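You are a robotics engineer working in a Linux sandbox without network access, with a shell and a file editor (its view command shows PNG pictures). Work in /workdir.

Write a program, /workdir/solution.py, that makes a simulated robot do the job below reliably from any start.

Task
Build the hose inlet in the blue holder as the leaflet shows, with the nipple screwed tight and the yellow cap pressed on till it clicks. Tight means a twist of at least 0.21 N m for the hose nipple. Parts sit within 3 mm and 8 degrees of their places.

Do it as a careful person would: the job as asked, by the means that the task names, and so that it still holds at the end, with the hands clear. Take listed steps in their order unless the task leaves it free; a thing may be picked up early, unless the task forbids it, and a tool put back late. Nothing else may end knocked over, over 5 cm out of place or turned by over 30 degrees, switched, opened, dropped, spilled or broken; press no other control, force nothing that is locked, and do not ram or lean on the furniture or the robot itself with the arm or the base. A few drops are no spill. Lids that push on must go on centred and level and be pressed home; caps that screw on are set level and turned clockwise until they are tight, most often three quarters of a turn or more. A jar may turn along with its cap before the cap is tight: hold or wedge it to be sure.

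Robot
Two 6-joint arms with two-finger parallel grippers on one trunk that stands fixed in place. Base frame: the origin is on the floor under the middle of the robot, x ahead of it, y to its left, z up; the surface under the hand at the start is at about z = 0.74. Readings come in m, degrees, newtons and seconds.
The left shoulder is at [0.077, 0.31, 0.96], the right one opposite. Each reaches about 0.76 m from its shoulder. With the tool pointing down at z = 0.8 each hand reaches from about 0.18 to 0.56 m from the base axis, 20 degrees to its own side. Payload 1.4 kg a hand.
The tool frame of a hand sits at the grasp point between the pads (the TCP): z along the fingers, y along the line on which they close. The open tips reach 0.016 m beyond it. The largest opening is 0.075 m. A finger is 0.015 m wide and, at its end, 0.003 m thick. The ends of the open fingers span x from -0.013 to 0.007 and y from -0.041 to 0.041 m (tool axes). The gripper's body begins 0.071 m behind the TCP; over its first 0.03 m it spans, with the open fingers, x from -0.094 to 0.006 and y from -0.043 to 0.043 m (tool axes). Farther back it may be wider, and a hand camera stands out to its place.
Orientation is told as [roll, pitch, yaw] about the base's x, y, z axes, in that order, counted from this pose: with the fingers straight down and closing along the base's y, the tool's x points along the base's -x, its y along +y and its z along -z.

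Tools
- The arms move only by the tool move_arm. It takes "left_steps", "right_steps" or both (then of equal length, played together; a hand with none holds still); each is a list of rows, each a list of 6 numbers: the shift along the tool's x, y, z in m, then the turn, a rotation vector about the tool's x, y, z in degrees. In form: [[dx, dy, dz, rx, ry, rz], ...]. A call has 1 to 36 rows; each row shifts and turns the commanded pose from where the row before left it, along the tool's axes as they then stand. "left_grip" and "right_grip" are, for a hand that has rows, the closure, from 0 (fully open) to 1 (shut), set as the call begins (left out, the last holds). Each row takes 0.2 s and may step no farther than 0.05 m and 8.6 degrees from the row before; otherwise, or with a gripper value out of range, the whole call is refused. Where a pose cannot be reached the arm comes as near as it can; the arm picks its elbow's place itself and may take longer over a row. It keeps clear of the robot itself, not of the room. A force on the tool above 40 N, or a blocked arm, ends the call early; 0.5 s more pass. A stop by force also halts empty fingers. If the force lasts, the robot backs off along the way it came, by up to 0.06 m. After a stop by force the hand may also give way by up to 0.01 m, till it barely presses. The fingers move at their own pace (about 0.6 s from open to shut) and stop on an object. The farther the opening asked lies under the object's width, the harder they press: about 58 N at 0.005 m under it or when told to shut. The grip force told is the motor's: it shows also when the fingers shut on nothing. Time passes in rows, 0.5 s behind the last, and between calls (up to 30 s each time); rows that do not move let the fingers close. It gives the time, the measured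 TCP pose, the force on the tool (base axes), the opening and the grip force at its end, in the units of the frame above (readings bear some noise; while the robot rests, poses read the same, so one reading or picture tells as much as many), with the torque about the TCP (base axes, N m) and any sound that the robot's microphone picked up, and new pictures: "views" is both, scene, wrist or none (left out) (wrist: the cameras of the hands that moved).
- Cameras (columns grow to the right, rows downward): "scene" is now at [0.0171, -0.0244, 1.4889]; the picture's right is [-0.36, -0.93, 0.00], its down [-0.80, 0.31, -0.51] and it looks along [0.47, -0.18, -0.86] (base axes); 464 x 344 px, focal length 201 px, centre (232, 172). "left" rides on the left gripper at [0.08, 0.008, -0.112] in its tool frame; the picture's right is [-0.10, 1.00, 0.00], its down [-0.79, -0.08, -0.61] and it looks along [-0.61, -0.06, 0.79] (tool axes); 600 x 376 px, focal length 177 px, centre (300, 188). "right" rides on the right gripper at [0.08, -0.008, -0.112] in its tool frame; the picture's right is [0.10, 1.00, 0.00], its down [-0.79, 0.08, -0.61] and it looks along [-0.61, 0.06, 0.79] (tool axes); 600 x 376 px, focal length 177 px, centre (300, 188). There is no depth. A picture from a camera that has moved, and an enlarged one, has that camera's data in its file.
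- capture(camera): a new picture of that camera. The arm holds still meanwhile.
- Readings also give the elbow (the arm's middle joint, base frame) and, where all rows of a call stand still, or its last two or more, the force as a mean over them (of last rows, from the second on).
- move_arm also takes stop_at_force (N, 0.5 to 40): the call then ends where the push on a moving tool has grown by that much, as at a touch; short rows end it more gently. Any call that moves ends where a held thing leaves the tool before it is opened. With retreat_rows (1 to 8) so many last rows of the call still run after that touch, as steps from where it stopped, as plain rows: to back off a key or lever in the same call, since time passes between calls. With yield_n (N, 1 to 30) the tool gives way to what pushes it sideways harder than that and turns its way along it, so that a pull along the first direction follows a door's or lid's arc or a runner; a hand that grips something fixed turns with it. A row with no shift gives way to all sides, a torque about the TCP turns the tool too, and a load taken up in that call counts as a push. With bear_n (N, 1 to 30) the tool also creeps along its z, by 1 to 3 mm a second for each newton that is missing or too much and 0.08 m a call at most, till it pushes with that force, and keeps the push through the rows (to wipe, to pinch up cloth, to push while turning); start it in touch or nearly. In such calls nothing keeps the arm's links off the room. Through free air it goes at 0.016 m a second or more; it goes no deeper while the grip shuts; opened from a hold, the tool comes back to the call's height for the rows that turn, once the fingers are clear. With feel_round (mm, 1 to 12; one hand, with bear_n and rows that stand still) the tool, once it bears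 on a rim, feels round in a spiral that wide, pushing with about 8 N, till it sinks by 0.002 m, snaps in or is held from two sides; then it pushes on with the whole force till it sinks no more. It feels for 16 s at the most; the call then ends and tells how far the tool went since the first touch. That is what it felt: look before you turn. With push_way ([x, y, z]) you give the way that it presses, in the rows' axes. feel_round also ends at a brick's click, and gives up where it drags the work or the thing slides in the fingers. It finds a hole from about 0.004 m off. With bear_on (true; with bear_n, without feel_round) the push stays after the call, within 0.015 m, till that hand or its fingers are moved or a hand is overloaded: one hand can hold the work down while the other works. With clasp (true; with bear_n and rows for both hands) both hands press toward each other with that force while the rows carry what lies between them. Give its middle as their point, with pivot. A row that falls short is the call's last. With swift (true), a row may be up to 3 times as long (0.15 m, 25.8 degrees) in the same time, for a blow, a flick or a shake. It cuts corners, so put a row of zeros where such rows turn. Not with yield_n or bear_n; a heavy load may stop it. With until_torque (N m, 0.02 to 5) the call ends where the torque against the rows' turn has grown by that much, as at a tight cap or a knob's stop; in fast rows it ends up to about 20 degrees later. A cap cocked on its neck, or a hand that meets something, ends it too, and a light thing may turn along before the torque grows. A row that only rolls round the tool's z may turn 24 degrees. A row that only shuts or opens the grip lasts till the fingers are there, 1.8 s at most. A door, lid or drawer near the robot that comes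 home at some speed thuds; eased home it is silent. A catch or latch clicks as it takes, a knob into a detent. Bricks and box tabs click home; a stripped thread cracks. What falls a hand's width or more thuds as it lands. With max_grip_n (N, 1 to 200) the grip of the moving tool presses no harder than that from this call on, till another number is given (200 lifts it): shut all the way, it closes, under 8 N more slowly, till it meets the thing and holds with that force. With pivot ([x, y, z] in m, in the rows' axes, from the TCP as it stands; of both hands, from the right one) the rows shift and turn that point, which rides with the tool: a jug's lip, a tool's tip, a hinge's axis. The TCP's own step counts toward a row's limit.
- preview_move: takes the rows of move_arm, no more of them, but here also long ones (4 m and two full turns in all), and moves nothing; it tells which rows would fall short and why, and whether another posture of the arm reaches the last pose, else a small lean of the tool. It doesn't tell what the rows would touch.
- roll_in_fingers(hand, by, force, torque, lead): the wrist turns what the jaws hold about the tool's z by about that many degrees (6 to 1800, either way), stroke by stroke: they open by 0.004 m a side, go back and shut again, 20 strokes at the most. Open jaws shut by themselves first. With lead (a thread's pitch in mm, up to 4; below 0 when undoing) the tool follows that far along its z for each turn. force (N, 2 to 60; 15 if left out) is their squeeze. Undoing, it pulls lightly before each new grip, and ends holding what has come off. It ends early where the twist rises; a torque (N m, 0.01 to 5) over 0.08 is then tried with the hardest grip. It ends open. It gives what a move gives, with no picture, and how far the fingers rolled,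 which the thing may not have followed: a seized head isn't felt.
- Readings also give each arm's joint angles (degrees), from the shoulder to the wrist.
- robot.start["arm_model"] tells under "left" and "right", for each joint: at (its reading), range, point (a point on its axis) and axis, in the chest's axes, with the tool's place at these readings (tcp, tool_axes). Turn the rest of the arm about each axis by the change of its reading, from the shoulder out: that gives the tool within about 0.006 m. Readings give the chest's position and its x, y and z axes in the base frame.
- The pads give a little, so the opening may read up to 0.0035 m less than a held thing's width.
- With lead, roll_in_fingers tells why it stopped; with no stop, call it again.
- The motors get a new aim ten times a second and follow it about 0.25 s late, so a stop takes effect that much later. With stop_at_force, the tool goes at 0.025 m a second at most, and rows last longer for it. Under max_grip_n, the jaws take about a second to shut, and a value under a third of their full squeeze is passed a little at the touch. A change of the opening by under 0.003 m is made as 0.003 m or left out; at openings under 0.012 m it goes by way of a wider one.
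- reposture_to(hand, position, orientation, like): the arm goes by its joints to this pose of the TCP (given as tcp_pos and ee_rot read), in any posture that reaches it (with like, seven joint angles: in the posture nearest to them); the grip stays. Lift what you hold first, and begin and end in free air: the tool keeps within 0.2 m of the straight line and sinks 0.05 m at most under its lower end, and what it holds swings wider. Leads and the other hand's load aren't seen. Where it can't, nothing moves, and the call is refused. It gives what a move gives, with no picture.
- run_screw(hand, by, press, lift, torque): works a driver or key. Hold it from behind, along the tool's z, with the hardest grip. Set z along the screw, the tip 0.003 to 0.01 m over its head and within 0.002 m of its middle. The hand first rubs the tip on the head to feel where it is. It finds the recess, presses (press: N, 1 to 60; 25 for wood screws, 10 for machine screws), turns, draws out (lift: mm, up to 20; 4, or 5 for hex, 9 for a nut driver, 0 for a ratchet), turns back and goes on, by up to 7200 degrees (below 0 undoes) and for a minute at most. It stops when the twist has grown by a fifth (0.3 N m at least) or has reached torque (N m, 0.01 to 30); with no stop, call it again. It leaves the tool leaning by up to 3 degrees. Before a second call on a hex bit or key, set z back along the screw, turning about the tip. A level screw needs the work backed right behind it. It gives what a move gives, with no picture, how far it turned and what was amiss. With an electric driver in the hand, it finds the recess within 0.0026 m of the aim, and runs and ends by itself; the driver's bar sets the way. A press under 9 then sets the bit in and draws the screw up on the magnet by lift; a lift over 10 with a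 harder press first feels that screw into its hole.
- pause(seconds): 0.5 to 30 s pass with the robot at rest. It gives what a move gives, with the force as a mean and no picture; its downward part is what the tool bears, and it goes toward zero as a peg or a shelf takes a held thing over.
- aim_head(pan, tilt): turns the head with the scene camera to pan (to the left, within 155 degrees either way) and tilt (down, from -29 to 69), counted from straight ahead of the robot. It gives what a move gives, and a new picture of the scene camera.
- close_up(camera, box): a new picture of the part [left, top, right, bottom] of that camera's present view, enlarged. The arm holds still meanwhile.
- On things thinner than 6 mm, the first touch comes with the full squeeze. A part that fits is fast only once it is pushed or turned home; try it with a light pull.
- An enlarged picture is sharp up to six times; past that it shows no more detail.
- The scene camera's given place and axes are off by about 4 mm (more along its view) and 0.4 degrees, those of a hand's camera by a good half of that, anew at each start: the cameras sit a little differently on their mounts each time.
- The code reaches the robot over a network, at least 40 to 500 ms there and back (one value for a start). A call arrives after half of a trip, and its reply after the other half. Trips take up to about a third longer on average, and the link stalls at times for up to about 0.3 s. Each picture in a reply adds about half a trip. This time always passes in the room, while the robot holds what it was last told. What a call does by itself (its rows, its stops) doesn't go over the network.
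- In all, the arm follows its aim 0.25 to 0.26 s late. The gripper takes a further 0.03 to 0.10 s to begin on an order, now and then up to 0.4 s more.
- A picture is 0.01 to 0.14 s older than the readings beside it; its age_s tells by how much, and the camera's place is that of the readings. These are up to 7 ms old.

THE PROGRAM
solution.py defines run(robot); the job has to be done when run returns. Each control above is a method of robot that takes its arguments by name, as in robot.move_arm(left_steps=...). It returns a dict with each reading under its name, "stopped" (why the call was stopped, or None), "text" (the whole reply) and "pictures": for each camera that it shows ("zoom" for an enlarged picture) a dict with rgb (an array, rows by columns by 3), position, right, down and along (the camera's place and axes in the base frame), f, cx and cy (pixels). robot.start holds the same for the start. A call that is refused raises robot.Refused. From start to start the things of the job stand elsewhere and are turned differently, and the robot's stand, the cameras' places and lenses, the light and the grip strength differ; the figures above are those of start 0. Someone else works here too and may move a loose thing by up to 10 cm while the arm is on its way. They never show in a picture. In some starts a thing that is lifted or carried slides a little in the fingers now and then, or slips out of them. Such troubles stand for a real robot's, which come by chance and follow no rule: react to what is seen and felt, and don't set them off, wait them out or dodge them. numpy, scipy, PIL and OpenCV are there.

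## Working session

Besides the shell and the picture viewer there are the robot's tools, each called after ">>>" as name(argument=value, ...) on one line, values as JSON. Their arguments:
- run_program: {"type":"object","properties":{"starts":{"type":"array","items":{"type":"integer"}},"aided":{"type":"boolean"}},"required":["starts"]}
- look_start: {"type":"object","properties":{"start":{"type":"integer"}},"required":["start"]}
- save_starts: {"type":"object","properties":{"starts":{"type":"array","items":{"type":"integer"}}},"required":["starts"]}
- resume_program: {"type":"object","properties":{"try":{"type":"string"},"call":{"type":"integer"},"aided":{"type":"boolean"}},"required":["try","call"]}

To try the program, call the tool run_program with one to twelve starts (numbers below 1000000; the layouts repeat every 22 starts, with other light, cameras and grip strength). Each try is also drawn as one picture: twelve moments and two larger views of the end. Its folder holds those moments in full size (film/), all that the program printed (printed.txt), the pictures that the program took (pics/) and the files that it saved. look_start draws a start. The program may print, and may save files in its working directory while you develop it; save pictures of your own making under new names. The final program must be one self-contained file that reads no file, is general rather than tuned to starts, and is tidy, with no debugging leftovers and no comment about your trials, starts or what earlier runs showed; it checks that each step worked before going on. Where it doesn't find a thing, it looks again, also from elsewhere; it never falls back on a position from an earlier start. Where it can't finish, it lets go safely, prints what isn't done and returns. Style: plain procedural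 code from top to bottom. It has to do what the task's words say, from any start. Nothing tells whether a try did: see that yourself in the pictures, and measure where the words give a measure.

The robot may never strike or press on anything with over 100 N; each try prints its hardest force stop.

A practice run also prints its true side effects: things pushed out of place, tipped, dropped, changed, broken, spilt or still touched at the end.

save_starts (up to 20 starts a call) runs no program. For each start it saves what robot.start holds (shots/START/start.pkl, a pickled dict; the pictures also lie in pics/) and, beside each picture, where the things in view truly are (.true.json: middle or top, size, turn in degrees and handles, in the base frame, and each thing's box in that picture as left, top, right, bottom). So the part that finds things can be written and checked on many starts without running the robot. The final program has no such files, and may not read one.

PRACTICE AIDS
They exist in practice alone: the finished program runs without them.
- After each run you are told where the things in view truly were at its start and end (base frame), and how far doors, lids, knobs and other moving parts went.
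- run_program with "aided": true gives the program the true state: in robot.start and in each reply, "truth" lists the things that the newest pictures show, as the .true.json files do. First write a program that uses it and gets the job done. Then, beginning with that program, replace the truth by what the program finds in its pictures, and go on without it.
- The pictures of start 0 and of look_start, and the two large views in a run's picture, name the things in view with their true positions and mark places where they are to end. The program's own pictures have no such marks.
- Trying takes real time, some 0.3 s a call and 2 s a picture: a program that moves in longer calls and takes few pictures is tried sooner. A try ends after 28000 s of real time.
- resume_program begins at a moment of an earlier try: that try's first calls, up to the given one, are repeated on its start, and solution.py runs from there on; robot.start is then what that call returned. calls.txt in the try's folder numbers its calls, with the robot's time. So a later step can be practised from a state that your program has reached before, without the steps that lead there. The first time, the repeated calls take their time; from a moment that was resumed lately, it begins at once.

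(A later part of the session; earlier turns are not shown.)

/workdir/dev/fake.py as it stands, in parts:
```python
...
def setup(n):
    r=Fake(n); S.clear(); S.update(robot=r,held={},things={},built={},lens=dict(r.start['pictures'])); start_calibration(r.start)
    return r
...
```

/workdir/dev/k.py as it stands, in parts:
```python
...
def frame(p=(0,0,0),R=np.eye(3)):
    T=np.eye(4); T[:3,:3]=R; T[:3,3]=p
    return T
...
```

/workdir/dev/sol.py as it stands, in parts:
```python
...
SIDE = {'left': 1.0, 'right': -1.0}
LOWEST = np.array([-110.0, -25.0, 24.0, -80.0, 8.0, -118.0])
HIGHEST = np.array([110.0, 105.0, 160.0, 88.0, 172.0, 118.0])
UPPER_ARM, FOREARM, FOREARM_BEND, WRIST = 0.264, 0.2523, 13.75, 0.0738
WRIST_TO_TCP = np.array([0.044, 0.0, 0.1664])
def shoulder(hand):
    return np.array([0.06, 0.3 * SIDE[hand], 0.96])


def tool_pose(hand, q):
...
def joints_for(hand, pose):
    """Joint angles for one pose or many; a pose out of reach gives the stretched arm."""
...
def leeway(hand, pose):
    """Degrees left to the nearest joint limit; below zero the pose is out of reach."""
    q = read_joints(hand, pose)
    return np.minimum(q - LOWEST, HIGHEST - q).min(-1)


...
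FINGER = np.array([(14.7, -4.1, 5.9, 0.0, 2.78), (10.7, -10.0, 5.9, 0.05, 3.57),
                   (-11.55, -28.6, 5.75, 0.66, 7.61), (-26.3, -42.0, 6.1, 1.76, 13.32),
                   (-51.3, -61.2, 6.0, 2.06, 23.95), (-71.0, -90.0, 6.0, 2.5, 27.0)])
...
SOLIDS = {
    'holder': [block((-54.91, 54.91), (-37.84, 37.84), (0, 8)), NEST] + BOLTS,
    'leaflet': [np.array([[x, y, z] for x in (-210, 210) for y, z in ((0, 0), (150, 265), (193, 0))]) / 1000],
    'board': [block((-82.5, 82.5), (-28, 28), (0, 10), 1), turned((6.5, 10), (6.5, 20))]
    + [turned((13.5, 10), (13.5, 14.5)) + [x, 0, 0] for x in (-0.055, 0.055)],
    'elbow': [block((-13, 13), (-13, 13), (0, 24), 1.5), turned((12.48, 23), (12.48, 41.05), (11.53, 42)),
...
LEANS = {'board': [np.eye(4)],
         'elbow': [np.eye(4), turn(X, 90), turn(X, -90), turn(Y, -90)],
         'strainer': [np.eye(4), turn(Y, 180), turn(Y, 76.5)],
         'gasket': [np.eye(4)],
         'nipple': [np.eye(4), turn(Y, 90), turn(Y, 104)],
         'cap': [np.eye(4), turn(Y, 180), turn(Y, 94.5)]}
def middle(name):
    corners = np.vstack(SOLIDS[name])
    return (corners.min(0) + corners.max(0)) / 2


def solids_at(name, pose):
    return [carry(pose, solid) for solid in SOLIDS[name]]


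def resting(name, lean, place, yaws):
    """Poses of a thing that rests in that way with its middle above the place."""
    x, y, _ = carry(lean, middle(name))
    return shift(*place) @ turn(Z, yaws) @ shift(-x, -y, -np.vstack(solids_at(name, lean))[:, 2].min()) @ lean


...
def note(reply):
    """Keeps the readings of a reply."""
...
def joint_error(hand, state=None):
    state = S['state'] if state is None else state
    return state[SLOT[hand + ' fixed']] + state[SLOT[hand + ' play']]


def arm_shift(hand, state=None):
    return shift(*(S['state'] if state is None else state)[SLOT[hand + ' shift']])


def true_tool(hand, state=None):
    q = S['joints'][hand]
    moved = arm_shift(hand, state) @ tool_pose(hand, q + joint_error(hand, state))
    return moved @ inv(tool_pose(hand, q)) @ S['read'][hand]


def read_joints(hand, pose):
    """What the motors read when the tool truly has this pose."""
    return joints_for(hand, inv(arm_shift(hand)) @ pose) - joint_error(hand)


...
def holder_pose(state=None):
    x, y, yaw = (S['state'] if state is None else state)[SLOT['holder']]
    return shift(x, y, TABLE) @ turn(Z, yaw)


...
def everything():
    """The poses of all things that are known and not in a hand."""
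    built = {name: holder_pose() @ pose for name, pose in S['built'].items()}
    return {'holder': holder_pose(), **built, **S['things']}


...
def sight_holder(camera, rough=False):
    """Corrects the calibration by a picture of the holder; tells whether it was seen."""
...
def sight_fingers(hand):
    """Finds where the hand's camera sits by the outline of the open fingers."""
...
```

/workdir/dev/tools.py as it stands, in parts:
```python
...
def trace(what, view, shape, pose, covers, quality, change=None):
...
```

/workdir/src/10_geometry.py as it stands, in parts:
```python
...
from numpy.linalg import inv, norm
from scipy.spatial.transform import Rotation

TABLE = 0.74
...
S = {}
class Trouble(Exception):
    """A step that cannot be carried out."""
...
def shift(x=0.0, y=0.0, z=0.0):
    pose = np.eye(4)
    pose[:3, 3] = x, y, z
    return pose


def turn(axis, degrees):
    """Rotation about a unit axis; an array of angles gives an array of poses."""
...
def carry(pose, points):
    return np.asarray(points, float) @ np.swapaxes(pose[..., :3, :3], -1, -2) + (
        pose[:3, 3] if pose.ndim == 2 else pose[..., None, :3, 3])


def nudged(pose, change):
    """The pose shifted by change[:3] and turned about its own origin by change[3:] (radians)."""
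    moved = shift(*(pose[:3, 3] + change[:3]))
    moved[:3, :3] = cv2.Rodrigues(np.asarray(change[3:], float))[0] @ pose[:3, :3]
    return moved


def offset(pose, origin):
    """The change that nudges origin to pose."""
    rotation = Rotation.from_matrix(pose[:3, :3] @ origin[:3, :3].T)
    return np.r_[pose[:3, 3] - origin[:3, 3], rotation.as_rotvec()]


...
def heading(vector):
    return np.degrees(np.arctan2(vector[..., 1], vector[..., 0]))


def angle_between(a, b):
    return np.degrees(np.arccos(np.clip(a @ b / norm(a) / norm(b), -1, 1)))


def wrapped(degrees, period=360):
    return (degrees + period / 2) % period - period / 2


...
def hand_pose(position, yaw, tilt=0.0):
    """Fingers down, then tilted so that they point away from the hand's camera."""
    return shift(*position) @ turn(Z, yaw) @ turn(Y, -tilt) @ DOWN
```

```bash
cd /workdir && cat src/55_finding.py src/60_motion.py dev/tools.py dev/mk.sh dev/exp1.py dev/fake.py
```

```text
# ---------------------------------------------------------------- finding things

def on_bench(points):
    return (abs(points[..., 0] - 0.52) < 0.36) & (abs(points[..., 1] + 0.03) < 0.6)


def supports(view, name, uv):
    """The places on which a thing seen at this pixel may rest: the bench, the holder or the board."""
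    tops = [('holder', 0.008, 0.055, 0.038), ('holder', 0.032, 0.02, 0.02), ('board', 0.01, 0.083, 0.028)]
    if name == 'gasket':
        tops.append(('board', 0.02, 0.005, 0.005))
    known = everything()
    places, bench = [], True
    for other, height, length, width in tops:
        if other in known and name != 'board':
            x, y, _ = on_plane(view, uv, TABLE + height + min(middle(name)[2], 0.013))
            inset = ([length, width] - abs(carry(inv(known[other]), [x, y, TABLE])[:2])).min()
            bench &= inset < 0.012
            places = [(x, y, TABLE + height)] + places if inset > -0.002 else places
    x, y, _ = on_plane(view, uv, TABLE + min(middle(name)[2], 0.013))
    return places[:1] + [(x, y, TABLE)] * int(bench)


def doubt_of(name, pose):
    """How far a resting thing may be from its guess; one that lies may also lean on something."""
    lean = 6 if abs(pose[2, 2]) < 0.9 and name != 'elbow' else 0.7
    return np.r_[0.01, 0.01, 0.003, np.radians([lean, lean, 12])]


def find(view, name):
    """Searches the whole picture for a thing at rest. Returns (quality, pose)."""
    size = np.array(view['rgb'].shape[1::-1])
    known = [solid for other, pose in everything().items() if other != name for solid in solids_at(other, pose)
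             if other == 'leaflet' or SHAPES[other][0][0] == SHAPES[name][0][0]]
    best = 0.0, None
    for colour, solids, _ in SHAPES[name][:2]:
        covers = known + ([] if view['camera'] == 'scene' else hand_solids(view['camera']))
        if colour == 'grey':
            covers = covers + [solid for other, pose in everything().items() if other != name
                               for solid in solids_at(other, pose)]
        covers = [solid for solid in covers if carry(inv(view['eye']), solid)[:, 2].min() > 0.02]
        mask = colour_mask(view, colour, covers)
        _, _, boxes, centres = cv2.connectedComponentsWithStats((mask > 0.5).astype(np.uint8))
        span = np.ptp(np.vstack(solids), axis=0)
        guesses = []
        for (_, _, width, height, area), uv in zip(boxes[1:], centres[1:]):
            point = on_plane(view, uv, TABLE + 0.01)
            pixel = carry(inv(view['eye']), point)[2] / view['f']
            if not on_bench(point) or not 0.12 < area * pixel ** 2 / (span[1] * span.max()) < 6:
                continue
            poses = [pose for place in supports(view, name, uv) for lean in LEANS[name]
                     for pose in resting(name, lean, place, yaws_of(name, lean))
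                     if not faces_away(view, solids, pose)]
            if poses:
                guesses += match(view, mask, solids, poses, 0.008 + 0.3 * max(width, height) * pixel)[:4]
        for score, guess in sorted(guesses, key=lambda result: -result[0])[:6]:
            uv = project(view, np.vstack(solids_at(name, guess)))
            if score > 0.35 and uv.min() > 0 and (uv < size).all():
                hiding = covers_for(view, name, carry(guess, middle(name)))
                pose, quality, _ = fit(view, SHAPES[name], guess, doubt_of(name, guess), hiding, (6, 4, 3, 3))
                best = max(best, (0.6 * quality + 0.4 * score, pose), key=lambda result: result[0])
    return best


def find_fixtures():
    """Turns the head to the bench and finds the leaflet and the holder."""
    for pan, tilt in ((-3, 58), (-20, 50), (15, 50)):
        picture = note(S['robot'].aim_head(pan=pan, tilt=tilt))['pictures']['scene']
        S['lens']['scene'], S['head'] = picture, told_eye(picture)
        view = look('scene', np.array([0.65, -0.05, 0.8]), 0.9)
        mask = colour_mask(view, 'white', [])
        place = 0.68, -0.05, TABLE
        for radius in (0.3, 0.06):
            poses = shift(*place) @ turn(Z, np.arange(-125, -54, 5))
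            score, pose = match(view, mask, SHAPES['leaflet'][0][1], poses, radius)[0]
            place = pose[:3, 3]
        doubt = np.r_[0.02, 0.02, 0.001, np.radians([0.5, 0.5, 5])]
        S['things']['leaflet'], quality, _ = fit(view, SHAPES['leaflet'], pose, doubt)
        trace('leaflet', view, SHAPES['leaflet'], S['things']['leaflet'], (), quality)
        mask = colour_mask(view, 'blue', solids_at('leaflet', S['things']['leaflet']))
        pose = match(view, mask, [NEST], [shift(0.5, -0.05, TABLE) @ turn(Z, -90)], 0.4)[0][1]
        S['state'][SLOT['holder']] = pose[0, 3], pose[1, 3], -90
        if score > 0.3 and sight_holder('scene', rough=True):
            return
    raise Trouble('the holder and the leaflet were not found')


def survey(names, width=0.2):
    """Looks for the things with the head's camera, first where they were last seen, then all over the bench."""
    last = [carry(S['things'].pop(name), middle(name)) for name in names if name in S['things']]
    grid = [np.array([x, y, TABLE]) for x in (0.56, 0.38, 0.74, 0.22) for y in (-0.05, 0.19, -0.29, 0.43, -0.53)]
    grid.sort(key=lambda point: norm((point[:2] - [0.47, -0.05]) * [2, 1]))
    best = {name: (0.0, None) for name in names}
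    seen = []
    for point in last + grid:
        wanted = [name for name in names if name not in S['things']]
        if not wanted:
            break
        if any(norm(point - other) < 0.07 for other in seen):
            continue
        seen.append(point)
        view = look('scene', point, width)
        for name in wanted:
            best[name] = max(best[name], find(view, name), key=lambda result: result[0])
            if best[name][0] > 0.72:
                S['things'][name] = best[name][1]
                trace(name, view, SHAPES[name], best[name][1], (), best[name][0])
    S['things'].update({name: pose for name, (quality, pose) in best.items() if quality > 0.5})


# ---------------------------------------------------------------- moving

STILL = [0.0] * 6


def rows_through(poses):
    """The rows of move_arm that lead from each pose to the next."""
    steps = [inv(a) @ b for a, b in zip(poses, poses[1:])]
    return [np.r_[step[:3, 3], np.degrees(offset(step, np.eye(4))[3:])].tolist() for step in steps]


def straight(start, end, pace=0.03):
    change = offset(end, start)
    count = int(max(norm(change[:3]) / pace, np.degrees(norm(change[3:])) / 7)) + 1
    return [nudged(start, change * (k + 1) / count) for k in range(count)]


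def by_joints(hand, start, end, pace=0.04):
    a, b = joints_for(hand, start), joints_for(hand, end)
    for count in range(1, 200):
        poses = tool_pose(hand, np.linspace(a, b, count + 1))
        steps = inv(poses[:-1]) @ poses[1:]
        cosines = (np.trace(steps[:, :3, :3], axis1=1, axis2=2) - 1) / 2
        if norm(steps[:, :3, 3], axis=1).max() < pace and cosines.min() > np.cos(np.radians(7.5)):
            return list(poses[1:])
    raise Trouble('no path between two postures')


def play(hand, poses, **options):
    """Commands the poses (as the motors count them) in turn."""
    while poses:
        batch, poses = poses[:36], poses[36:]
        rows = rows_through([S['aim'][hand]] + batch)
        reply = note(S['robot'].move_arm(**{hand + '_steps': rows}, **options))
        S['aim'][hand] = batch[-1]
        if reply['stopped'] or 'out of reach' in reply['text']:
            S['aim'][hand] = S['read'][hand]
            break
    return reply


def as_read(hand, pose):
    return tool_pose(hand, read_joints(hand, pose))


def settle(hand, goal, within=0.0005, tries=6):
    """Works the tool onto the goal against the joints' friction; tells how far off it is left."""
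    lag = S['lag'][hand]
    for _ in range(tries):
        miss = offset(goal, true_tool(hand))
        if norm(miss[:3]) < within and norm(miss[3:]) < np.radians(0.6):
            break
        before = joints_for(hand, S['read'][hand])
        wanted = joints_for(hand, goal) - joints_for(hand, true_tool(hand))
        ahead = joints_for(hand, S['aim'][hand]) - before
        rising = (wanted > 0).astype(int)
        lead = lag[rising, range(6)]
        lead = np.where(rising, np.maximum(lead, ahead), np.minimum(lead, ahead))
        aim = before + np.where(abs(wanted) > 0.025, wanted + lead, ahead)
        play(hand, straight(S['aim'][hand], tool_pose(hand, aim)))
        after = joints_for(hand, S['read'][hand])
        moved = (after - before) * np.sign(wanted) > 0.05
        lag[rising, range(6)] += 0.5 * moved * (np.clip(aim - after, -1.5, 1.5) - lag[rising, range(6)])
    return norm(offset(goal, true_tool(hand))[:3])


def set_gap(hand, gap, **options):
    return play(hand, [S['aim'][hand]], **{hand + '_grip': float(np.clip(1 - gap / 0.075, 0, 1))}, **options)


def park_pose(hand):
    return hand_pose((0.2, 0.55 * SIDE[hand], 0.97), 45 * SIDE[hand])




# ---- development only
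import pickle, sys, time
np.set_printoptions(precision=3, suppress=True, linewidth=200)
MMDEG = np.array([1e3, 1e3, 1e3, 57.3, 57.3, 57.3])
DEV = dict(log=[], n=0, save=True)
def trace(what, view, shape, pose, covers, quality, change=None):
    DEV['n'] += 1
    print(f"  [{DEV['n']}] c{len(DEV['log'])} {what} {view['camera']} q={quality:.2f}", '' if change is None else (change*MMDEG).round(1))
    if not DEV['save']: return
    img = view['rgb'].copy()
    for _, _, places, _ in outline(view, shape, pose, covers):
        for u, v in places: img[int(v), int(u)] = (255, 0, 255)
    cv2.putText(img, f"{DEV['n']} {what} {quality:.2f}", (4, 16), 0, 0.55, (255, 255, 0), 1)
    cv2.imwrite(f"fit_{DEV['n']:03d}.jpg", img[..., ::-1], [cv2.IMWRITE_JPEG_QUALITY, 92])
    DEV.setdefault('fits', []).append(dict(n=DEV['n'], what=what, view=dict(view), pose=pose, covers=list(covers), q=quality, call=len(DEV['log']),
        tool=None if view['camera']=='scene' else true_tool(view['camera']), holder=holder_pose()))
class Log:
    def __init__(s, robot):
        s.r = robot; s.start = robot.start; s.Refused = robot.Refused
    def __getattr__(s, n):
        f = getattr(s.r, n)
        def g(**k):
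            r = f(**k)
            DEV['log'].append((n, k, {a: b for a, b in r.items() if a != 'pictures'}))
            odd = [l for l in r['text'].split('\n') if not l.startswith(('t:', 'left_', 'right_', 'chest', 'head pan')) and 'times; it has' not in l and 'joints allow' not in l]
            if odd or r['stopped']: print(f"  c{len(DEV['log'])} {n}", r['stopped'], odd)
            return r
        return g
def dev_run(robot, main):
    t = time.process_time()
    try: main(Log(robot))
    finally:
        print('cpu', round(time.process_time() - t, 1))
        pickle.dump(dict(log=DEV['log'], fits=DEV.get('fits'), extra=DEV.get('extra'), S={k: v for k, v in S.items() if k != 'robot'}), open('log.pkl', 'wb'))
cd /workdir; cat src/*.py dev/tools.py > dev/sol.py
SOLIDS={}
def main(robot):
    S.update(robot=robot,held={},things={},built={},lens=dict(robot.start['pictures']))
    start_calibration(robot.start)
    for h in SIDE: play(h,by_joints(h,S['aim'][h],park_pose(h)))
    r=note(robot.aim_head(pan=-3,tilt=58)); pic=r['pictures']['scene']; S['lens']['scene']=pic; S['head']=told_eye(pic)
    T={t['name']:t for t in r['truth']}
    view=dict(pic,eye=S['head']); v,u=np.nonzero(tone('blue',pic['rgb'])>0.7); P=on_plane(view,np.c_[u,v]+.5,0.76)
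    H=np.median(P[(P[:,0]>0.3)&(P[:,0]<0.58)&(abs(P[:,1])<0.4)],0); S['state'][:3]=H[0],H[1],-90
    sight_holder('scene',rough=True)
    for n,t in T.items():
        if n!='leaflet' and 'board' not in n: DEV.setdefault('extra',[]).append((n,t,look('scene',np.array(t['centre']),0.1),None))
    for h in ('right','left'):
        H=holder_pose()[:3,3]+[0,0,0.02]; az=heading(H-shoulder(h))
        for k,(yaw,tilt,back,out) in enumerate([(0,15,0.1,0.06),(75,20,0.08,0.04),(30,35,0.07,0),(-75,20,0.08,0.04),(-20,0,0.08,0.09)]):
            for more in range(0,40,5):
                G=hand_pose(H,az+yaw*(1-more/60),tilt+more)@shift(out,0,-back)
                if leeway(h,G)>4: break
            play(h,by_joints(h,S['aim'][h],as_read(h,G)))
            if k==0: sight_fingers(h)
            sight_holder(h,rough=k<2)
        for n,t in T.items():
            P=np.array(t['centre']); 
            if n=='leaflet' or 'board' in n or (P[1]>H[1])!=(h=='left'): continue
            az=heading(P-shoulder(h))
            for yaw,tilt,back,out in [(0,0,0.04,0.05),(50,15,0.04,0),(0,40,0.04,0),(-50,15,0.04,0)]:
                for more in range(0,40,5):
                    G=hand_pose(P+[0,0,0.012],az+yaw*(1-more/60),tilt+more)@shift(out,0,-back)
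                    if leeway(h,G)>4: break
                else: continue
                if G[0,3]>0.6 or tilt+more>42: continue
                up=lambda T: shift(z=0.03)@T
                play(h,straight(S['aim'][h],up(S['aim'][h]))+by_joints(h,up(S['aim'][h]),as_read(h,G)) if yaw==0 and tilt==0 else by_joints(h,S['aim'][h],as_read(h,G)))
                e=[]
                for i in range(4):
                    e.append(norm(offset(G,true_tool(h))[:3])*1000)
                    settle(h,G,0.0003,1)
                print(n,np.round(e,1),round(norm(offset(G,true_tool(h))[:3])*1000,1))
                DEV['extra'].append((n,t,look(h,P,0.05 if t['size'][0]<0.025 else 0.08),hand_solids(h)))
        print(S['lag'][h])
        play(h,straight(S['aim'][h],shift(z=0.03)@S['aim'][h])); play(h,by_joints(h,S['aim'][h],park_pose(h)))
    for k,s in SLOT.items(): print(k,S['state'][s]*(MMDEG if 'mount' in k or k=='scene' else 1),np.sqrt(np.diag(S['covariance']))[s]*(MMDEG if 'mount' in k or k=='scene' else 1))
def run(robot): dev_run(robot,main)
import sys; sys.path.insert(0,'dev')
from sol import *
import sol
class Fake:
    def __init__(s,n):
        s.D=pickle.load(open(f'dev/mosaic/{n}.pkl','rb')); s.start=s.D['start']; s.n=0
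    def aim_head(s,**k): return s.D['reply']
    def close_up(s,camera,box):
        s.n+=1
        p=s.D['pic']; x0,y0,x1,y1=box; k=min(464/(x1-x0),344/(y1-y0))
        crop=s.D['M'][6*y0:6*y1,6*x0:6*x1]
        rgb=cv2.resize(crop,None,fx=k/6,fy=k/6,interpolation=cv2.INTER_AREA)
        return {'pictures':{'zoom':dict(p,rgb=rgb,f=p['f']*k,cx=(p['cx']-x0)*k,cy=(p['cy']-y0)*k)}}
NAMES={'board':'inlet parts board','elbow':'inlet elbow','nipple':'hose nipple','cap':'dust cap','gasket':'fibre gasket','strainer':'mesh strainer'}
def setup(n):
    r=Fake(n); S.clear(); S.update(robot=r,held={},things={},built={},lens=dict(r.start['pictures'])); start_calibration(r.start)
    return r
if __name__=='__main__':
    import os; os.makedirs('/tmp/fk',exist_ok=True)
    out={}
    for n in map(int,sys.argv[1:]) if len(sys.argv)>1 else range(20):
        r=setup(n); Q={}
        def tr(what,view,shape,pose,covers,q,change=None):
            Q[what]=q; img=view['rgb'].copy()
            for _,_,pl,_ in outline(view,shape,pose,covers):
                for u,v in pl: img[int(v),int(u)]=(255,0,255)
            cv2.imwrite(f'/tmp/fk/{n}_{what}.png',img[...,::-1])
        sol.trace=tr
        t=time.process_time(); find_fixtures(); survey(['board'],0.55); survey(list(NAMES)[1:])
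        line=f"{n:2d} pics {r.n} cpu {time.process_time()-t:.1f} leaf {Q['leaflet']:.2f} H {Q['holder']:.2f} {S['state'][:3].round(3)}"
        for k,v in NAMES.items():
            if k not in S['things']: line+=f' | {k} MISSING'; continue
            P=S['things'][k]; e=norm(carry(P,middle(k))-r.D['truth'][v]['centre'])*1000 if v in r.D['truth'] else -1
            line+=f" | {k[:3]} {Q.get(k,0):.2f} {e:.0f}mm {angle_between(P[:3,2],Z):.0f}"
        print(line); out[n]=dict(things=dict(S['things']),state=S['state'].copy())
    if len(out)==20: pickle.dump(out,open('dev/layouts.pkl','wb'))
```

View /workdir/start0/pics/000_scene.png

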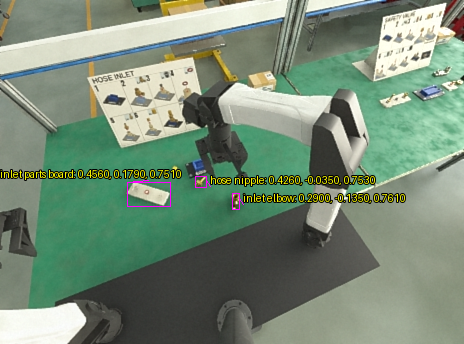

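```bash
cd /workdir && ls runs | head -60; ls runs/012* | head -80; cat shots/0/pics/*scene.true.json | head -80; python - <<'E'
import pickle,numpy as np
np.set_printoptions(precision=3,suppress=True,linewidth=200)
L=pickle.load(open('dev/layouts.pkl','rb'))
for n,d in L.items():
    print(n,'H',d['state'][:3],' '.join(f"{k[:3]}({P[0,3]:.2f},{P[1,3]:.2f})" for k,P in d['things'].items()))
E
```

```text
002_start0
003_start0
004_start0
005_start0
005_start1
005_start2
005_start3
005_start4
005_start5
005_start6
005_start7
005_start8
005_start9
006_start1
007_start1
008_start1
008_start2
008_start6
008_start8
009_start0
009_start2
009_start4
009_start9
010_start0
011_start0
012_start0
012_start1
012_start2
012_start3
012_start4
012_start5
012_start6
012_start7
012_start8
012_start9
013_start10
013_start11
013_start12
013_start13
013_start14
013_start15
013_start16
013_start17
013_start18
013_start19
runs/012_start0:
calls.txt
film
film.png
log.pkl
pics
printed.txt
solution.py

runs/012_start1:
calls.txt
film
film.png
log.pkl
pics
printed.txt
solution.py

runs/012_start2:
calls.txt
film
film.png
log.pkl
pics
printed.txt
solution.py

runs/012_start3:
calls.txt
film
film.png
log.pkl
pics
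printed.txt
solution.py

runs/012_start4:
calls.txt
film
film.png
log.pkl
pics
printed.txt
solution.py

runs/012_start5:
calls.txt
film
film.png
log.pkl
pics
printed.txt
solution.py

runs/012_start6:
calls.txt
film
film.png
log.pkl
pics
printed.txt
solution.py

runs/012_start7:
calls.txt
film
film.png
log.pkl
pics
printed.txt
solution.py

runs/012_start8:
calls.txt
film
film.png
log.pkl
pics
printed.txt
solution.py
{"time_s": 0.0, "things": [{"name": "inlet elbow", "centre": [0.29, -0.135, 0.761], "size": [0.051, 0.026, 0.042], "yaw": 155.0, "tilt": 0, "foot_top_z": [0.74, 0.782], "box": [232, 193, 239, 209]}, {"name": "mesh strainer", "centre": [0.514, -0.152, 0.747], "size": [0.018, 0.017, 0.014], "yaw": 26.0, "tilt": 0, "foot_top_z": [0.74, 0.754]}, {"name": "fibre gasket", "centre": [0.456, 0.179, 0.761], "size": [0.018, 0.017, 0.003], "yaw": -129.0, "tilt": 0, "foot_top_z": [0.76, 0.763]}, {"name": "hose nipple", "centre": [0.426, -0.035, 0.753], "size": [0.03, 0.026, 0.052], "yaw": 34.0, "tilt": 90, "foot_top_z": [0.74, 0.766], "box": [195, 176, 206, 187]}, {"name": "dust cap", "centre": [0.523, 0.05, 0.75], "size": [0.02, 0.019, 0.021], "yaw": -175.0, "tilt": 0, "foot_top_z": [0.74, 0.761]}, {"name": "inlet parts board", "centre": [0.456, 0.179, 0.751], "size": [0.165, 0.056, 0.022], "yaw": -129.0, "tilt": 0, "foot_top_z": [0.74, 0.762], "box": [127, 182, 170, 206]}]}0 H [  0.503  -0.057 -89.713] lea(0.73,0.04) boa(0.46,0.17) elb(0.30,-0.15) nip(0.41,-0.02) cap(0.53,0.04) str(0.52,-0.16) gas(0.46,0.17)
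1 H [  0.448   0.002 -89.719] lea(0.65,-0.01) boa(0.45,0.23) elb(0.42,-0.13) cap(0.33,0.04) str(0.52,0.08) nip(0.57,0.09) gas(0.45,0.23)
2 H [  0.448  -0.002 -90.247] lea(0.68,-0.08) boa(0.36,0.09) elb(0.51,-0.13) cap(0.60,-0.02) str(0.57,-0.10) gas(0.35,0.09) nip(0.55,0.19)
3 H [  0.559  -0.098 -89.86 ] lea(0.78,-0.01) boa(0.45,0.07) gas(0.44,0.07) str(0.47,-0.11) elb(0.66,-0.13) nip(0.52,0.08) cap(0.51,-0.23)
4 H [  0.447   0.055 -90.138] lea(0.64,0.02) boa(0.53,0.29) elb(0.50,-0.05) nip(0.56,0.08) cap(0.53,0.11) str(0.59,0.03) gas(0.53,0.29)
5 H [  0.506   0.004 -90.045] lea(0.74,0.02) boa(0.46,0.23) elb(0.59,-0.17) nip(0.61,-0.03) gas(0.46,0.22) cap(0.48,-0.24) str(0.49,0.11)
6 H [  0.448  -0.056 -89.943] lea(0.59,-0.09) boa(0.49,0.17) cap(0.34,-0.14) str(0.50,-0.17) nip(0.35,0.11) gas(0.49,0.17) elb(0.65,-0.40)
7 H [  0.505  -0.043 -89.516] lea(0.61,-0.13) boa(0.53,0.14) str(0.34,0.03) elb(0.41,-0.33) cap(0.50,-0.26) nip(0.62,0.13) gas(0.53,0.14)
8 H [  0.502  -0.05  -89.901] lea(0.70,-0.18) boa(0.49,0.13) str(0.40,-0.13) elb(0.61,-0.10) nip(0.66,-0.03) cap(0.53,-0.20) gas(0.49,0.13)
9 H [  0.494  -0.04  -89.563] lea(0.71,-0.07) boa(0.38,0.07) gas(0.38,0.07) cap(0.48,-0.14) nip(0.46,0.10) str(0.53,0.16) elb(0.54,-0.41)
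10 H [  0.461  -0.152 -89.586] lea(0.68,-0.13) boa(0.39,-0.06) gas(0.39,-0.06) str(0.34,0.06) elb(0.52,-0.08) nip(0.60,-0.00) cap(0.50,-0.39)
11 H [  0.502  -0.101 -89.482] lea(0.72,-0.05) boa(0.40,-0.00) gas(0.40,-0.00) str(0.40,-0.12) elb(0.65,-0.07) nip(0.46,0.21) cap(0.45,-0.21)
12 H [  0.463  -0.152 -89.838] lea(0.65,-0.28) boa(0.36,0.03) nip(0.39,-0.14) gas(0.36,0.03) str(0.58,-0.06) elb(0.31,-0.20) cap(0.40,-0.39)
13 H [  0.45   -0.053 -89.859] lea(0.61,-0.12) boa(0.50,0.15) elb(0.38,-0.12) nip(0.39,0.02) cap(0.40,-0.22) str(0.36,-0.07) gas(0.49,0.15)
14 H [  0.457   0.05  -89.966] lea(0.66,0.17) boa(0.38,0.23) cap(0.34,-0.09) str(0.31,0.08) gas(0.38,0.23) elb(0.47,-0.26) nip(0.37,0.31)
15 H [  0.452   0.051 -89.907] lea(0.63,-0.01) boa(0.34,0.25) elb(0.41,-0.13) nip(0.53,0.03) str(0.55,-0.04) gas(0.34,0.25) cap(0.46,-0.21)
16 H [  0.45   -0.15  -89.377] lea(0.67,-0.09) boa(0.44,0.07) gas(0.43,0.07) nip(0.54,-0.08) str(0.60,0.02) elb(0.43,-0.26) cap(0.42,-0.38)
17 H [  0.5    -0.152 -89.685] lea(0.72,-0.18) boa(0.55,0.02) nip(0.45,-0.12) gas(0.55,0.02) elb(0.35,-0.22) cap(0.55,-0.33) str(0.55,-0.14)
18 H [  0.542  -0.095 -89.25 ] lea(0.74,-0.00) boa(0.44,0.08) elb(0.44,-0.08) gas(0.44,0.08) str(0.50,-0.16) nip(0.67,0.02) cap(0.54,-0.34)
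19 H [  0.46   -0.107 -89.727] lea(0.68,-0.04) boa(0.55,0.11) str(0.41,0.01) cap(0.56,-0.14) nip(0.42,0.10) gas(0.55,0.11) elb(0.57,-0.45)
```

```bash
cd /workdir && python - <<'E'
import re
p='src/10_geometry.py'; s=open(p).read()
s=s.replace("from scipy.spatial.transform import Rotation","from scipy.spatial import ConvexHull\nfrom scipy.spatial.transform import Rotation")
open(p,'w').write(s)
E
cat > src/58_clearance.py <<'E'
# ---------------------------------------------------------------- keeping clear

FACES = {name: [np.unique(ConvexHull(solid).equations.round(5), axis=0) for solid in solids]
         for name, solids in SOLIDS.items()}


def extent(name):
    return norm(np.vstack(SOLIDS[name]) - middle(name), axis=1).max()


def distance_to(name, pose, points, horizon=0.1):
    """About how far the points are from the thing; no more than the horizon is told."""
    local = carry(inv(pose), points)
    near = norm(local - middle(name), axis=-1) < extent(name) + horizon
    distance = np.full(near.shape, horizon)
    for faces in FACES[name]:
        distance[near] = np.minimum(distance[near], (local[near] @ faces[:, :3].T + faces[:, 3]).max(1))
    return distance


def finger_balls(gap):
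    """Points on both fingers, each with a margin that grows toward the root: rows (x, y, z, radius)."""
    balls = []
    for z in (14.7, 10.7, 4, -4, -12, -23, -36, -51):
        back, front, inner, outer = (np.interp(-z, -FINGER[:, 0], column) for column in FINGER.T[1:])
        for x in np.linspace(back, front, int((front - back) / 11) + 2):
            thickness = np.interp(x, (back, front), (inner + 1.5, outer))
            balls += [(x, side * (500 * gap + y), z, (14.7 - z) / 15) for side in (-1, 1) for y in (inner, thickness)]
    return np.array(balls) / 1000


def hand_balls(gap):
    rack = [(x, y * (500 * gap + 16), -75, 18) for x in (-84, -58, -32, -5) for y in (-1, 0, 1)]
    body = [(-44, 0, z, 38) for z in (-105, -140, -175)] + [(86, 0, -124, 30), (40, 0, -131, 16)]
    return np.vstack([finger_balls(gap), np.array(rack + body) / 1000])


def clearance(hand, poses, gap, skip=(), load=None):
    """For each tool pose: the room between hand or load and the things, and above the bench."""
    balls = hand_balls(gap)
    if load:
        balls = np.vstack([balls] + [np.r_[solid.mean(0), norm(solid - solid.mean(0), axis=1).max()]
                                     for solid in solids_at(*load)])
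    roll = turn(Z, SIDE[hand] * joints_for(hand, poses)[:, 5])
    wrist = carry(poses @ shift(*-WRIST_TO_TCP) @ roll, [[-0.08, 0, 0], [0, 0, -WRIST]])
    points = np.concatenate([carry(poses, balls[:, :3]), wrist], 1)
    radii = np.r_[balls[:, 3], 0.048, 0.055]
    room = np.full(len(poses), 0.04)
    for name, pose in everything().items():
        if name not in skip:
            margin = 0.01 * (name == 'leaflet')
            room = np.minimum(room, (distance_to(name, pose, points) - radii - margin).min(1))
    return room, (points[..., 2] - radii).min(1) - TABLE


E
cat > src/60_motion.py <<'E'
# ---------------------------------------------------------------- moving

def rows_through(poses):
    """The rows of move_arm that lead from each pose to the next."""
    steps = [inv(a) @ b for a, b in zip(poses, poses[1:])]
    return [np.r_[step[:3, 3], np.degrees(offset(step, np.eye(4))[3:])].tolist() for step in steps]


def straight(start, end, pace=0.012):
    change = offset(end, start)
    count = int(max(norm(change[:3]) / pace, np.degrees(norm(change[3:])) / 6)) + 1
    return [nudged(start, change * (k + 1) / count) for k in range(count)]


def by_joints(hand, start, end, pace=0.025):
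    """Tool poses on the way from one set of joint angles to another."""
    count = 1
    while True:
        poses = tool_pose(hand, np.linspace(start, end, count + 1))
        steps = inv(poses[:-1]) @ poses[1:]
        cosines = (np.trace(steps[:, :3, :3], axis1=1, axis2=2) - 1) / 2
        if norm(steps[:, :3, 3], axis=1).max() < pace and cosines.min() > np.cos(np.radians(7)):
            return list(poses[1:])
        count += 1 + count // 8


def play(hand, poses, **options):
    """Commands the poses (as the motors count them) in turn."""
    while poses:
        batch, poses = poses[:36], poses[36:]
        rows = rows_through([S['aim'][hand]] + batch)
        reply = note(S['robot'].move_arm(**{hand + '_steps': rows}, **options))
        S['aim'][hand] = batch[-1]
        if reply['stopped'] or 'out of reach' in reply['text']:
            S['aim'][hand] = S['read'][hand]
            break
    return reply


def as_read(hand, pose):
    return tool_pose(hand, read_joints(hand, pose))


def travel(hand, goal):
    """Takes the hand through the air to the goal, by a detour where things are in the way."""
    for _ in range(3):
        start = true_tool(hand)
        best = -np.inf, None
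        for up, back in ((0, 0), (0.03, 0), (0.06, 0.02), (0.03, 0.07), (0.1, 0.06), (0.06, 0.14), (0.15, 0.15)):
            stops = [shift(*(up * Z + back * carry(turn(Z, heading(pose[:3, 3] - shoulder(hand))), -X))) @ pose
                     for pose in (start, goal)]
            stops = np.array([start] + stops * bool(up) + [goal])
            joints = np.clip(read_joints(hand, stops), LOWEST + 1, HIGHEST - 1)
            path = np.array([pose for a, b in zip(joints, joints[1:]) for pose in by_joints(hand, a, b)])
            truly = arm_shift(hand) @ tool_pose(hand, joints_for(hand, path) + joint_error(hand))
            room = np.minimum(*clearance(hand, np.r_[[start], truly], S['gap'][hand], load=S['held'].get(hand)))
            spare = room.min() - min(0.018, room[0] - 0.002, room[-1] - 0.002)
            best = max(best, (spare, list(path)), key=lambda result: result[0])
            if spare >= 0:
                break
        if best[0] < -0.014:
            raise Trouble('there is no free way for the ' + hand + ' hand')
        reply = play(hand, straight(S['aim'][hand], best[1][0], 0.03) + best[1][1:])
        if not reply['stopped'] and norm(offset(goal, true_tool(hand))[:3]) < 0.02:
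            return
    raise Trouble('the ' + hand + ' hand does not get where it should')


def settle(hand, goal, within=0.0004, tries=12):
    """Works the tool onto the goal against the joints' friction; tells whether it got there."""
    for attempt in range(tries + 1):
        miss = offset(goal, true_tool(hand))
        if norm(miss[:3] * [1, 1, 0.6]) < within and norm(miss[3:]) < within * 30:
            return True
        strain = norm(offset(nudged(S['aim'][hand], miss), S['read'][hand])[:3] - miss[:3])
        if attempt == tries or strain > 0.016:
            return False
        gain = max(0.7, 1 - 0.001 / norm(miss[:3]))
        aim = nudged(S['aim'][hand], gain * miss)
        if play(hand, straight(S['aim'][hand], aim, 0.006) + [aim] * 2)['stopped']:
            return False


def rise(hand, height):
    """Lifts the tool straight up, as far as it reaches."""
    while leeway(hand, shift(z=height) @ true_tool(hand)) < 1 and height > 0.015:
        height -= 0.005
    start = true_tool(hand)
    settle(hand, shift(z=min(height, 0.008)) @ start, 0.002, 2)
    settle(hand, shift(z=height) @ start, 0.004, 1)


def set_gap(hand, gap, force=200):
    closure = float(np.clip(1 - gap / 0.075, 0, 1))
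    return play(hand, [S['aim'][hand]], **{hand + '_grip': closure}, max_grip_n=force)


def park(hand):
    goal = hand_pose((0.2, 0.55 * SIDE[hand], 0.97), 45 * SIDE[hand])
    if norm(offset(goal, true_tool(hand))[:3]) > 0.05:
        travel(hand, goal)


def viewpoint(hand, point, yaw, tilt, back, out=0.0):
    """A free tool pose that looks at the point, as near to the wanted one as the arm can reach."""
    azimuth = heading(point - shoulder(hand))
    poses = np.array([hand_pose(point, azimuth + yaw * (1 - more / 60), tilt + more) @ shift(out, 0, -back - farther)
                      for farther in (0, 0.03, 0.07) for more in range(0, 45, 5)])
    usable = (leeway(hand, poses) > 4) & (np.minimum(*clearance(hand, poses, S['gap'][hand])) > 0.015)
    return poses[usable][0] if usable.any() else None


def calibrate(hand):
    """Looks at the holder from several postures, which tells the errors of the arm's joints."""
    sightings, fingers = 0, False
    for yaw, tilt, back, out in ((0, 15, 0.1, 0.06), (75, 20, 0.08, 0.04), (30, 35, 0.07, 0),
                                 (-75, 20, 0.08, 0.04), (-20, 0, 0.08, 0.09)):
        goal = viewpoint(hand, carry(holder_pose(), [0, 0, 0.02]), yaw, tilt, back, out)
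        if goal is not None:
            travel(hand, goal)
            fingers = fingers or sight_fingers(hand)
            sightings += sight_holder(hand, rough=sightings < 2)
    park(hand)
    if sightings < 3 or not fingers:
        raise Trouble('the ' + hand + ' arm could not be calibrated')


E
cat > src/70_planning.py <<'E'
# ---------------------------------------------------------------- choosing grips
# A grip is the tool's pose in the part's frame. A station is a pose of the part, given as all the
# poses that amount to the same. Where no grip suits both ends, the part is set down on the way.

SPINS = np.arange(0, 360, 15)
HOVER = 0.045
# Where a part may be taken: (height on its axis, width there, whether that is a thin rim).
HOLDS = {'elbow': [(34, 25, False)], 'strainer': [(13.2, 18, True), (4, 12.4, False)], 'gasket': [(1.2, 18, True)],
         'nipple': [(32, 12.7, False), (40, 12.7, False)], 'cap': [(11, 19, False)]}
SLANTS = np.r_[-180:-60:15, -60:60:5, 60:180:15]
OPENING = 0.013


def grip_pose(height, thin, slant, spin=0):
    pad = (0.9 + 2.7 * np.tanh(wrapped(slant, 180) / 12), 0, 13.2) if thin else (1.0, 0, 10.0)
    return hand_pose((0, 0, height / 1000), spin, slant) @ shift(*-np.array(pad) / 1000)


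def grips_for(name):
    """All grips in which the fingers touch the part only where they should: (pose, width, slant)."""
    grips = []
    for height, width, thin in HOLDS[name]:
        points = np.vstack([finger_balls(width / 1000 + more)[:, :3] for more in (0.003, OPENING)])
        for slant in SLANTS:
            for spin in SPINS if name == 'elbow' else [0]:
                pose = grip_pose(height, thin, slant, spin)
                if distance_to(name, np.eye(4), carry(pose, points)).min() > 0.001:
                    grips.append((pose, width / 1000, slant))
    return grips


def alike(name, pose):
    """The poses that a round part cannot be told from, one of them with its y axis level."""
    if name == 'elbow':
        return pose[None]
    level = heading(pose[2]) if abs(pose[2, 2]) < 0.9 else 0
    return pose @ turn(Z, level + SPINS)


def grip_costs(hand, name, station, grips, skip, hover=HOVER):
    """For each grip: how awkward it is at this station, and the best tool pose for it."""
    tools = station[:, None] @ np.array([grip[0] for grip in grips])
    widths = np.broadcast_to([grip[1] for grip in grips], tools.shape[:2])
    cost = np.full(tools.shape[:2], np.inf)
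    usable = (abs(tools[..., 2, 1]) < 0.12) & (tools[..., 2, 2] < -0.5)
    usable[usable] = leeway(hand, tools[usable]) > 4
    usable[usable] = leeway(hand, shift(z=hover) @ tools[usable]) > 2
    for width in np.unique(widths[usable]):
        chosen = usable & (widths == width)
        poses = tools[chosen]
        room, height = clearance(hand, poses, width + OPENING, skip)
        for above in (0.02, hover):
            room = np.minimum(room, clearance(hand, shift(z=above) @ poses, width + OPENING, skip)[0])
        tilt = np.degrees(np.arccos(np.clip(-poses[:, 2, 2], -1, 1)))
        cost[chosen] = np.where((room > 0.001) & (height > (-0.002 if name == 'gasket' else 0.001)),
                                (tilt / 40) ** 2 + 4 * np.exp(-room / 0.004) + 3 * np.exp(-leeway(hand, poses) / 7),
                                np.inf)
    best = cost.argmin(0), np.arange(len(grips))
    return cost[best], tools[best]


def free_spots(name):
    """Clear places on the bench where a part can be set down: for either hand, and for both."""
    grid = np.array([(x, y, TABLE) for x in np.arange(0.3, 0.47, 0.02) for y in np.arange(-0.4, 0.41, 0.02)])
    room = np.min([distance_to(other, pose, grid + 0.005 * Z) for other, pose in everything().items()
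                   if other != name], 0)
    return [grid[np.argmin(norm(grid[:, :2] - (0.35, y), axis=1) - 5 * np.minimum(room, 0.085))]
            for y in (-0.18, 0, 0.18)]


def plan(name, seat):
    """The first move toward the seat (None: toward any free spot).

    Returns the hand, the grip, the tool's pose at the part and the station that the part goes to.
    """
    grips = grips_for(name)
    stations = [alike(name, S['things'][name])]
    if seat is not None:
        stations.append(alike(name, seat))
    rolled = S['things'][name][2, 2] < 0.9
    for spot in free_spots(name):
        for lean in LEANS[name] if rolled else LEANS[name][:1]:
            if lean[2, 2] > -0.5:
                yaws = SPINS[::2] if name == 'elbow' or lean[2, 2] < 0.9 else SPINS[:1]
                stations += [alike(name, pose) for pose in resting(name, lean, spot, yaws)]
    costs, tools = [], []
    for index, station in enumerate(stations):
        seated = index == 1 and seat is not None
        skip = [name] + list(S['built']) * seated
        results = [grip_costs(hand, name, station, grips, skip, HOVER - 0.01 * seated) for hand in SIDE]
        costs.append(np.concatenate([result[0] for result in results]))
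        tools.append(np.concatenate([result[1] for result in results]))
        if seated:
            costs[1] += [seat_cost(hand, name, grip) for hand in SIDE for grip in grips]
            if (costs[0] + costs[1]).min() < 2:
                break
    costs = np.array(costs)
    to_go = np.zeros(len(costs)) if seat is None else np.where(np.arange(len(costs)) == 1, 0, np.inf)
    to_go[0] = np.inf
    for _ in range(3):
        onward = (costs + to_go[:, None]).min(0)
        to_go[1:] = np.minimum(to_go, 2.5 + (costs + onward).min(1))[1:]
    total = costs[0] + costs + to_go[:, None]
    if np.isinf(total.min()):
        return None
    station, choice = np.unravel_index(total.argmin(), total.shape)
    grip = grips[choice % len(grips)]
    trace_plan(name, total.min(), len(costs), station, grip, tools[0][choice], tools[station][choice])
    return {'hand': list(SIDE)[choice // len(grips)], 'grip': grip[0], 'width': grip[1], 'tool': tools[0][choice],
            'target': tools[station][choice] @ inv(grip[0]), 'seated': station == 1 and seat is not None}


def seat_cost(hand, name, grip):
    """Parts go in best from a hand that is nearly upright, and thin ones must be held by the rim."""
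    _, width, slant = grip
    if width != HOLDS[name][0][1] / 1000 or not -30 <= slant <= 40:
        return np.inf
    return ((slant - 10) / 20) ** 2


E
cat >> dev/tools.py <<'E'
def trace_plan(name, total, n, station, grip, a, b):
    print(f"  plan {name} cost {total:.1f} st {station}/{n} slant {grip[2]} from {a[:3,3].round(3)} tilt {angle_between(a[:3,2],-Z):.0f} to {b[:3,3].round(3)} tilt {angle_between(b[:3,2],-Z):.0f}")
E
cat > dev/plantest.py <<'E'
import sys; sys.path.insert(0,'dev')
from fake import *
L=pickle.load(open('dev/layouts.pkl','rb'))
seats={'elbow':0.016,'strainer':0.058-0.0115,'gasket':0.059,'nipple':0.056,'cap':0.095}
for n in map(int,sys.argv[1:]) if len(sys.argv)>1 else range(20):
    setup(n); S['things']=dict(L[n]['things']); S['state']=L[n]['state']; print('layout',n)
    for name,z in seats.items():
        for k in range(5):
            t=time.process_time(); p=plan(name,holder_pose()@shift(z=z))
            if p is None: print('  NO PLAN',name); break
            print('     ',p['hand'],round(time.process_time()-t,1),'s')
            S['things'][name]=p['target']
            if p['seated']: break
        S['things'].pop(name); S['built'][name]=shift(z=z)
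E
sh dev/mk.sh; python dev/plantest.py 0 3 6
```

```text
layout 0
  plan elbow cost 0.4 st 1/2 slant 10 from [ 0.304 -0.148  0.782] tilt 10 to [ 0.503 -0.058  0.8  ] tilt 10
      right 0.8 s
  plan strainer cost 0.3 st 1/2 slant 10 from [ 0.519 -0.16   0.766] tilt 10 to [ 0.503 -0.057  0.813] tilt 10
      right 1.1 s
  plan gasket cost 1.9 st 1/2 slant 25 from [0.455 0.173 0.774] tilt 25 to [ 0.501 -0.055  0.814] tilt 25
      left 0.6 s
  plan nipple cost 7.8 st 27/77 slant -40 from [ 0.44 -0.06  0.76] tilt 49 to [0.334 0.004 0.787] tilt 40
      right 3.0 s
  plan nipple cost 0.4 st 1/2 slant 10 from [ 0.339 -0.001  0.782] tilt 10 to [ 0.503 -0.058  0.838] tilt 10
      right 0.7 s
  plan cap cost 1.5 st 1/2 slant 25 from [0.524 0.041 0.76 ] tilt 25 to [ 0.5   -0.059  0.855] tilt 25
      right 0.6 s
layout 3
  plan elbow cost 4.6 st 1/38 slant 40 from [ 0.658 -0.138  0.782] tilt 40 to [ 0.555 -0.094  0.798] tilt 40
      right 7.9 s
  plan strainer cost 0.8 st 1/2 slant 20 from [ 0.47  -0.11   0.766] tilt 20 to [ 0.558 -0.099  0.813] tilt 20
      right 1.0 s
  plan gasket cost 1.3 st 1/2 slant 20 from [0.442 0.07  0.775] tilt 20 to [ 0.558 -0.099  0.814] tilt 20
      right 0.6 s
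  NO PLAN nipple
  plan cap cost 0.9 st 1/2 slant 20 from [ 0.505 -0.228  0.76 ] tilt 20 to [ 0.557 -0.099  0.856] tilt 20
      right 0.4 s
layout 6
  plan elbow cost 2.5 st 1/38 slant 30 from [ 0.645 -0.398  0.782] tilt 30 to [ 0.448 -0.06   0.799] tilt 30
      right 10.8 s
  plan strainer cost 0.1 st 1/2 slant 10 from [ 0.502 -0.167  0.766] tilt 10 to [ 0.448 -0.055  0.813] tilt 10
      right 1.1 s
  plan gasket cost 0.9 st 1/2 slant 15 from [0.486 0.169 0.775] tilt 15 to [ 0.448 -0.055  0.814] tilt 15
      left 0.8 s
  plan nipple cost 7.7 st 62/77 slant 90 from [0.389 0.124 0.763] tilt 0 to [0.34  0.165 0.763] tilt 0
      left 4.2 s
  plan nipple cost 5.2 st 27/77 slant -45 from [0.34  0.16  0.761] tilt 45 to [0.313 0.004 0.786] tilt 45
      right 4.0 s
  plan nipple cost 0.1 st 1/2 slant 10 from [ 0.319 -0.001  0.782] tilt 10 to [ 0.447 -0.056  0.838] tilt 10
      right 1.2 s
  plan cap cost 0.2 st 1/2 slant 10 from [ 0.341 -0.137  0.761] tilt 10 to [ 0.447 -0.056  0.856] tilt 10
      right 0.7 s
```

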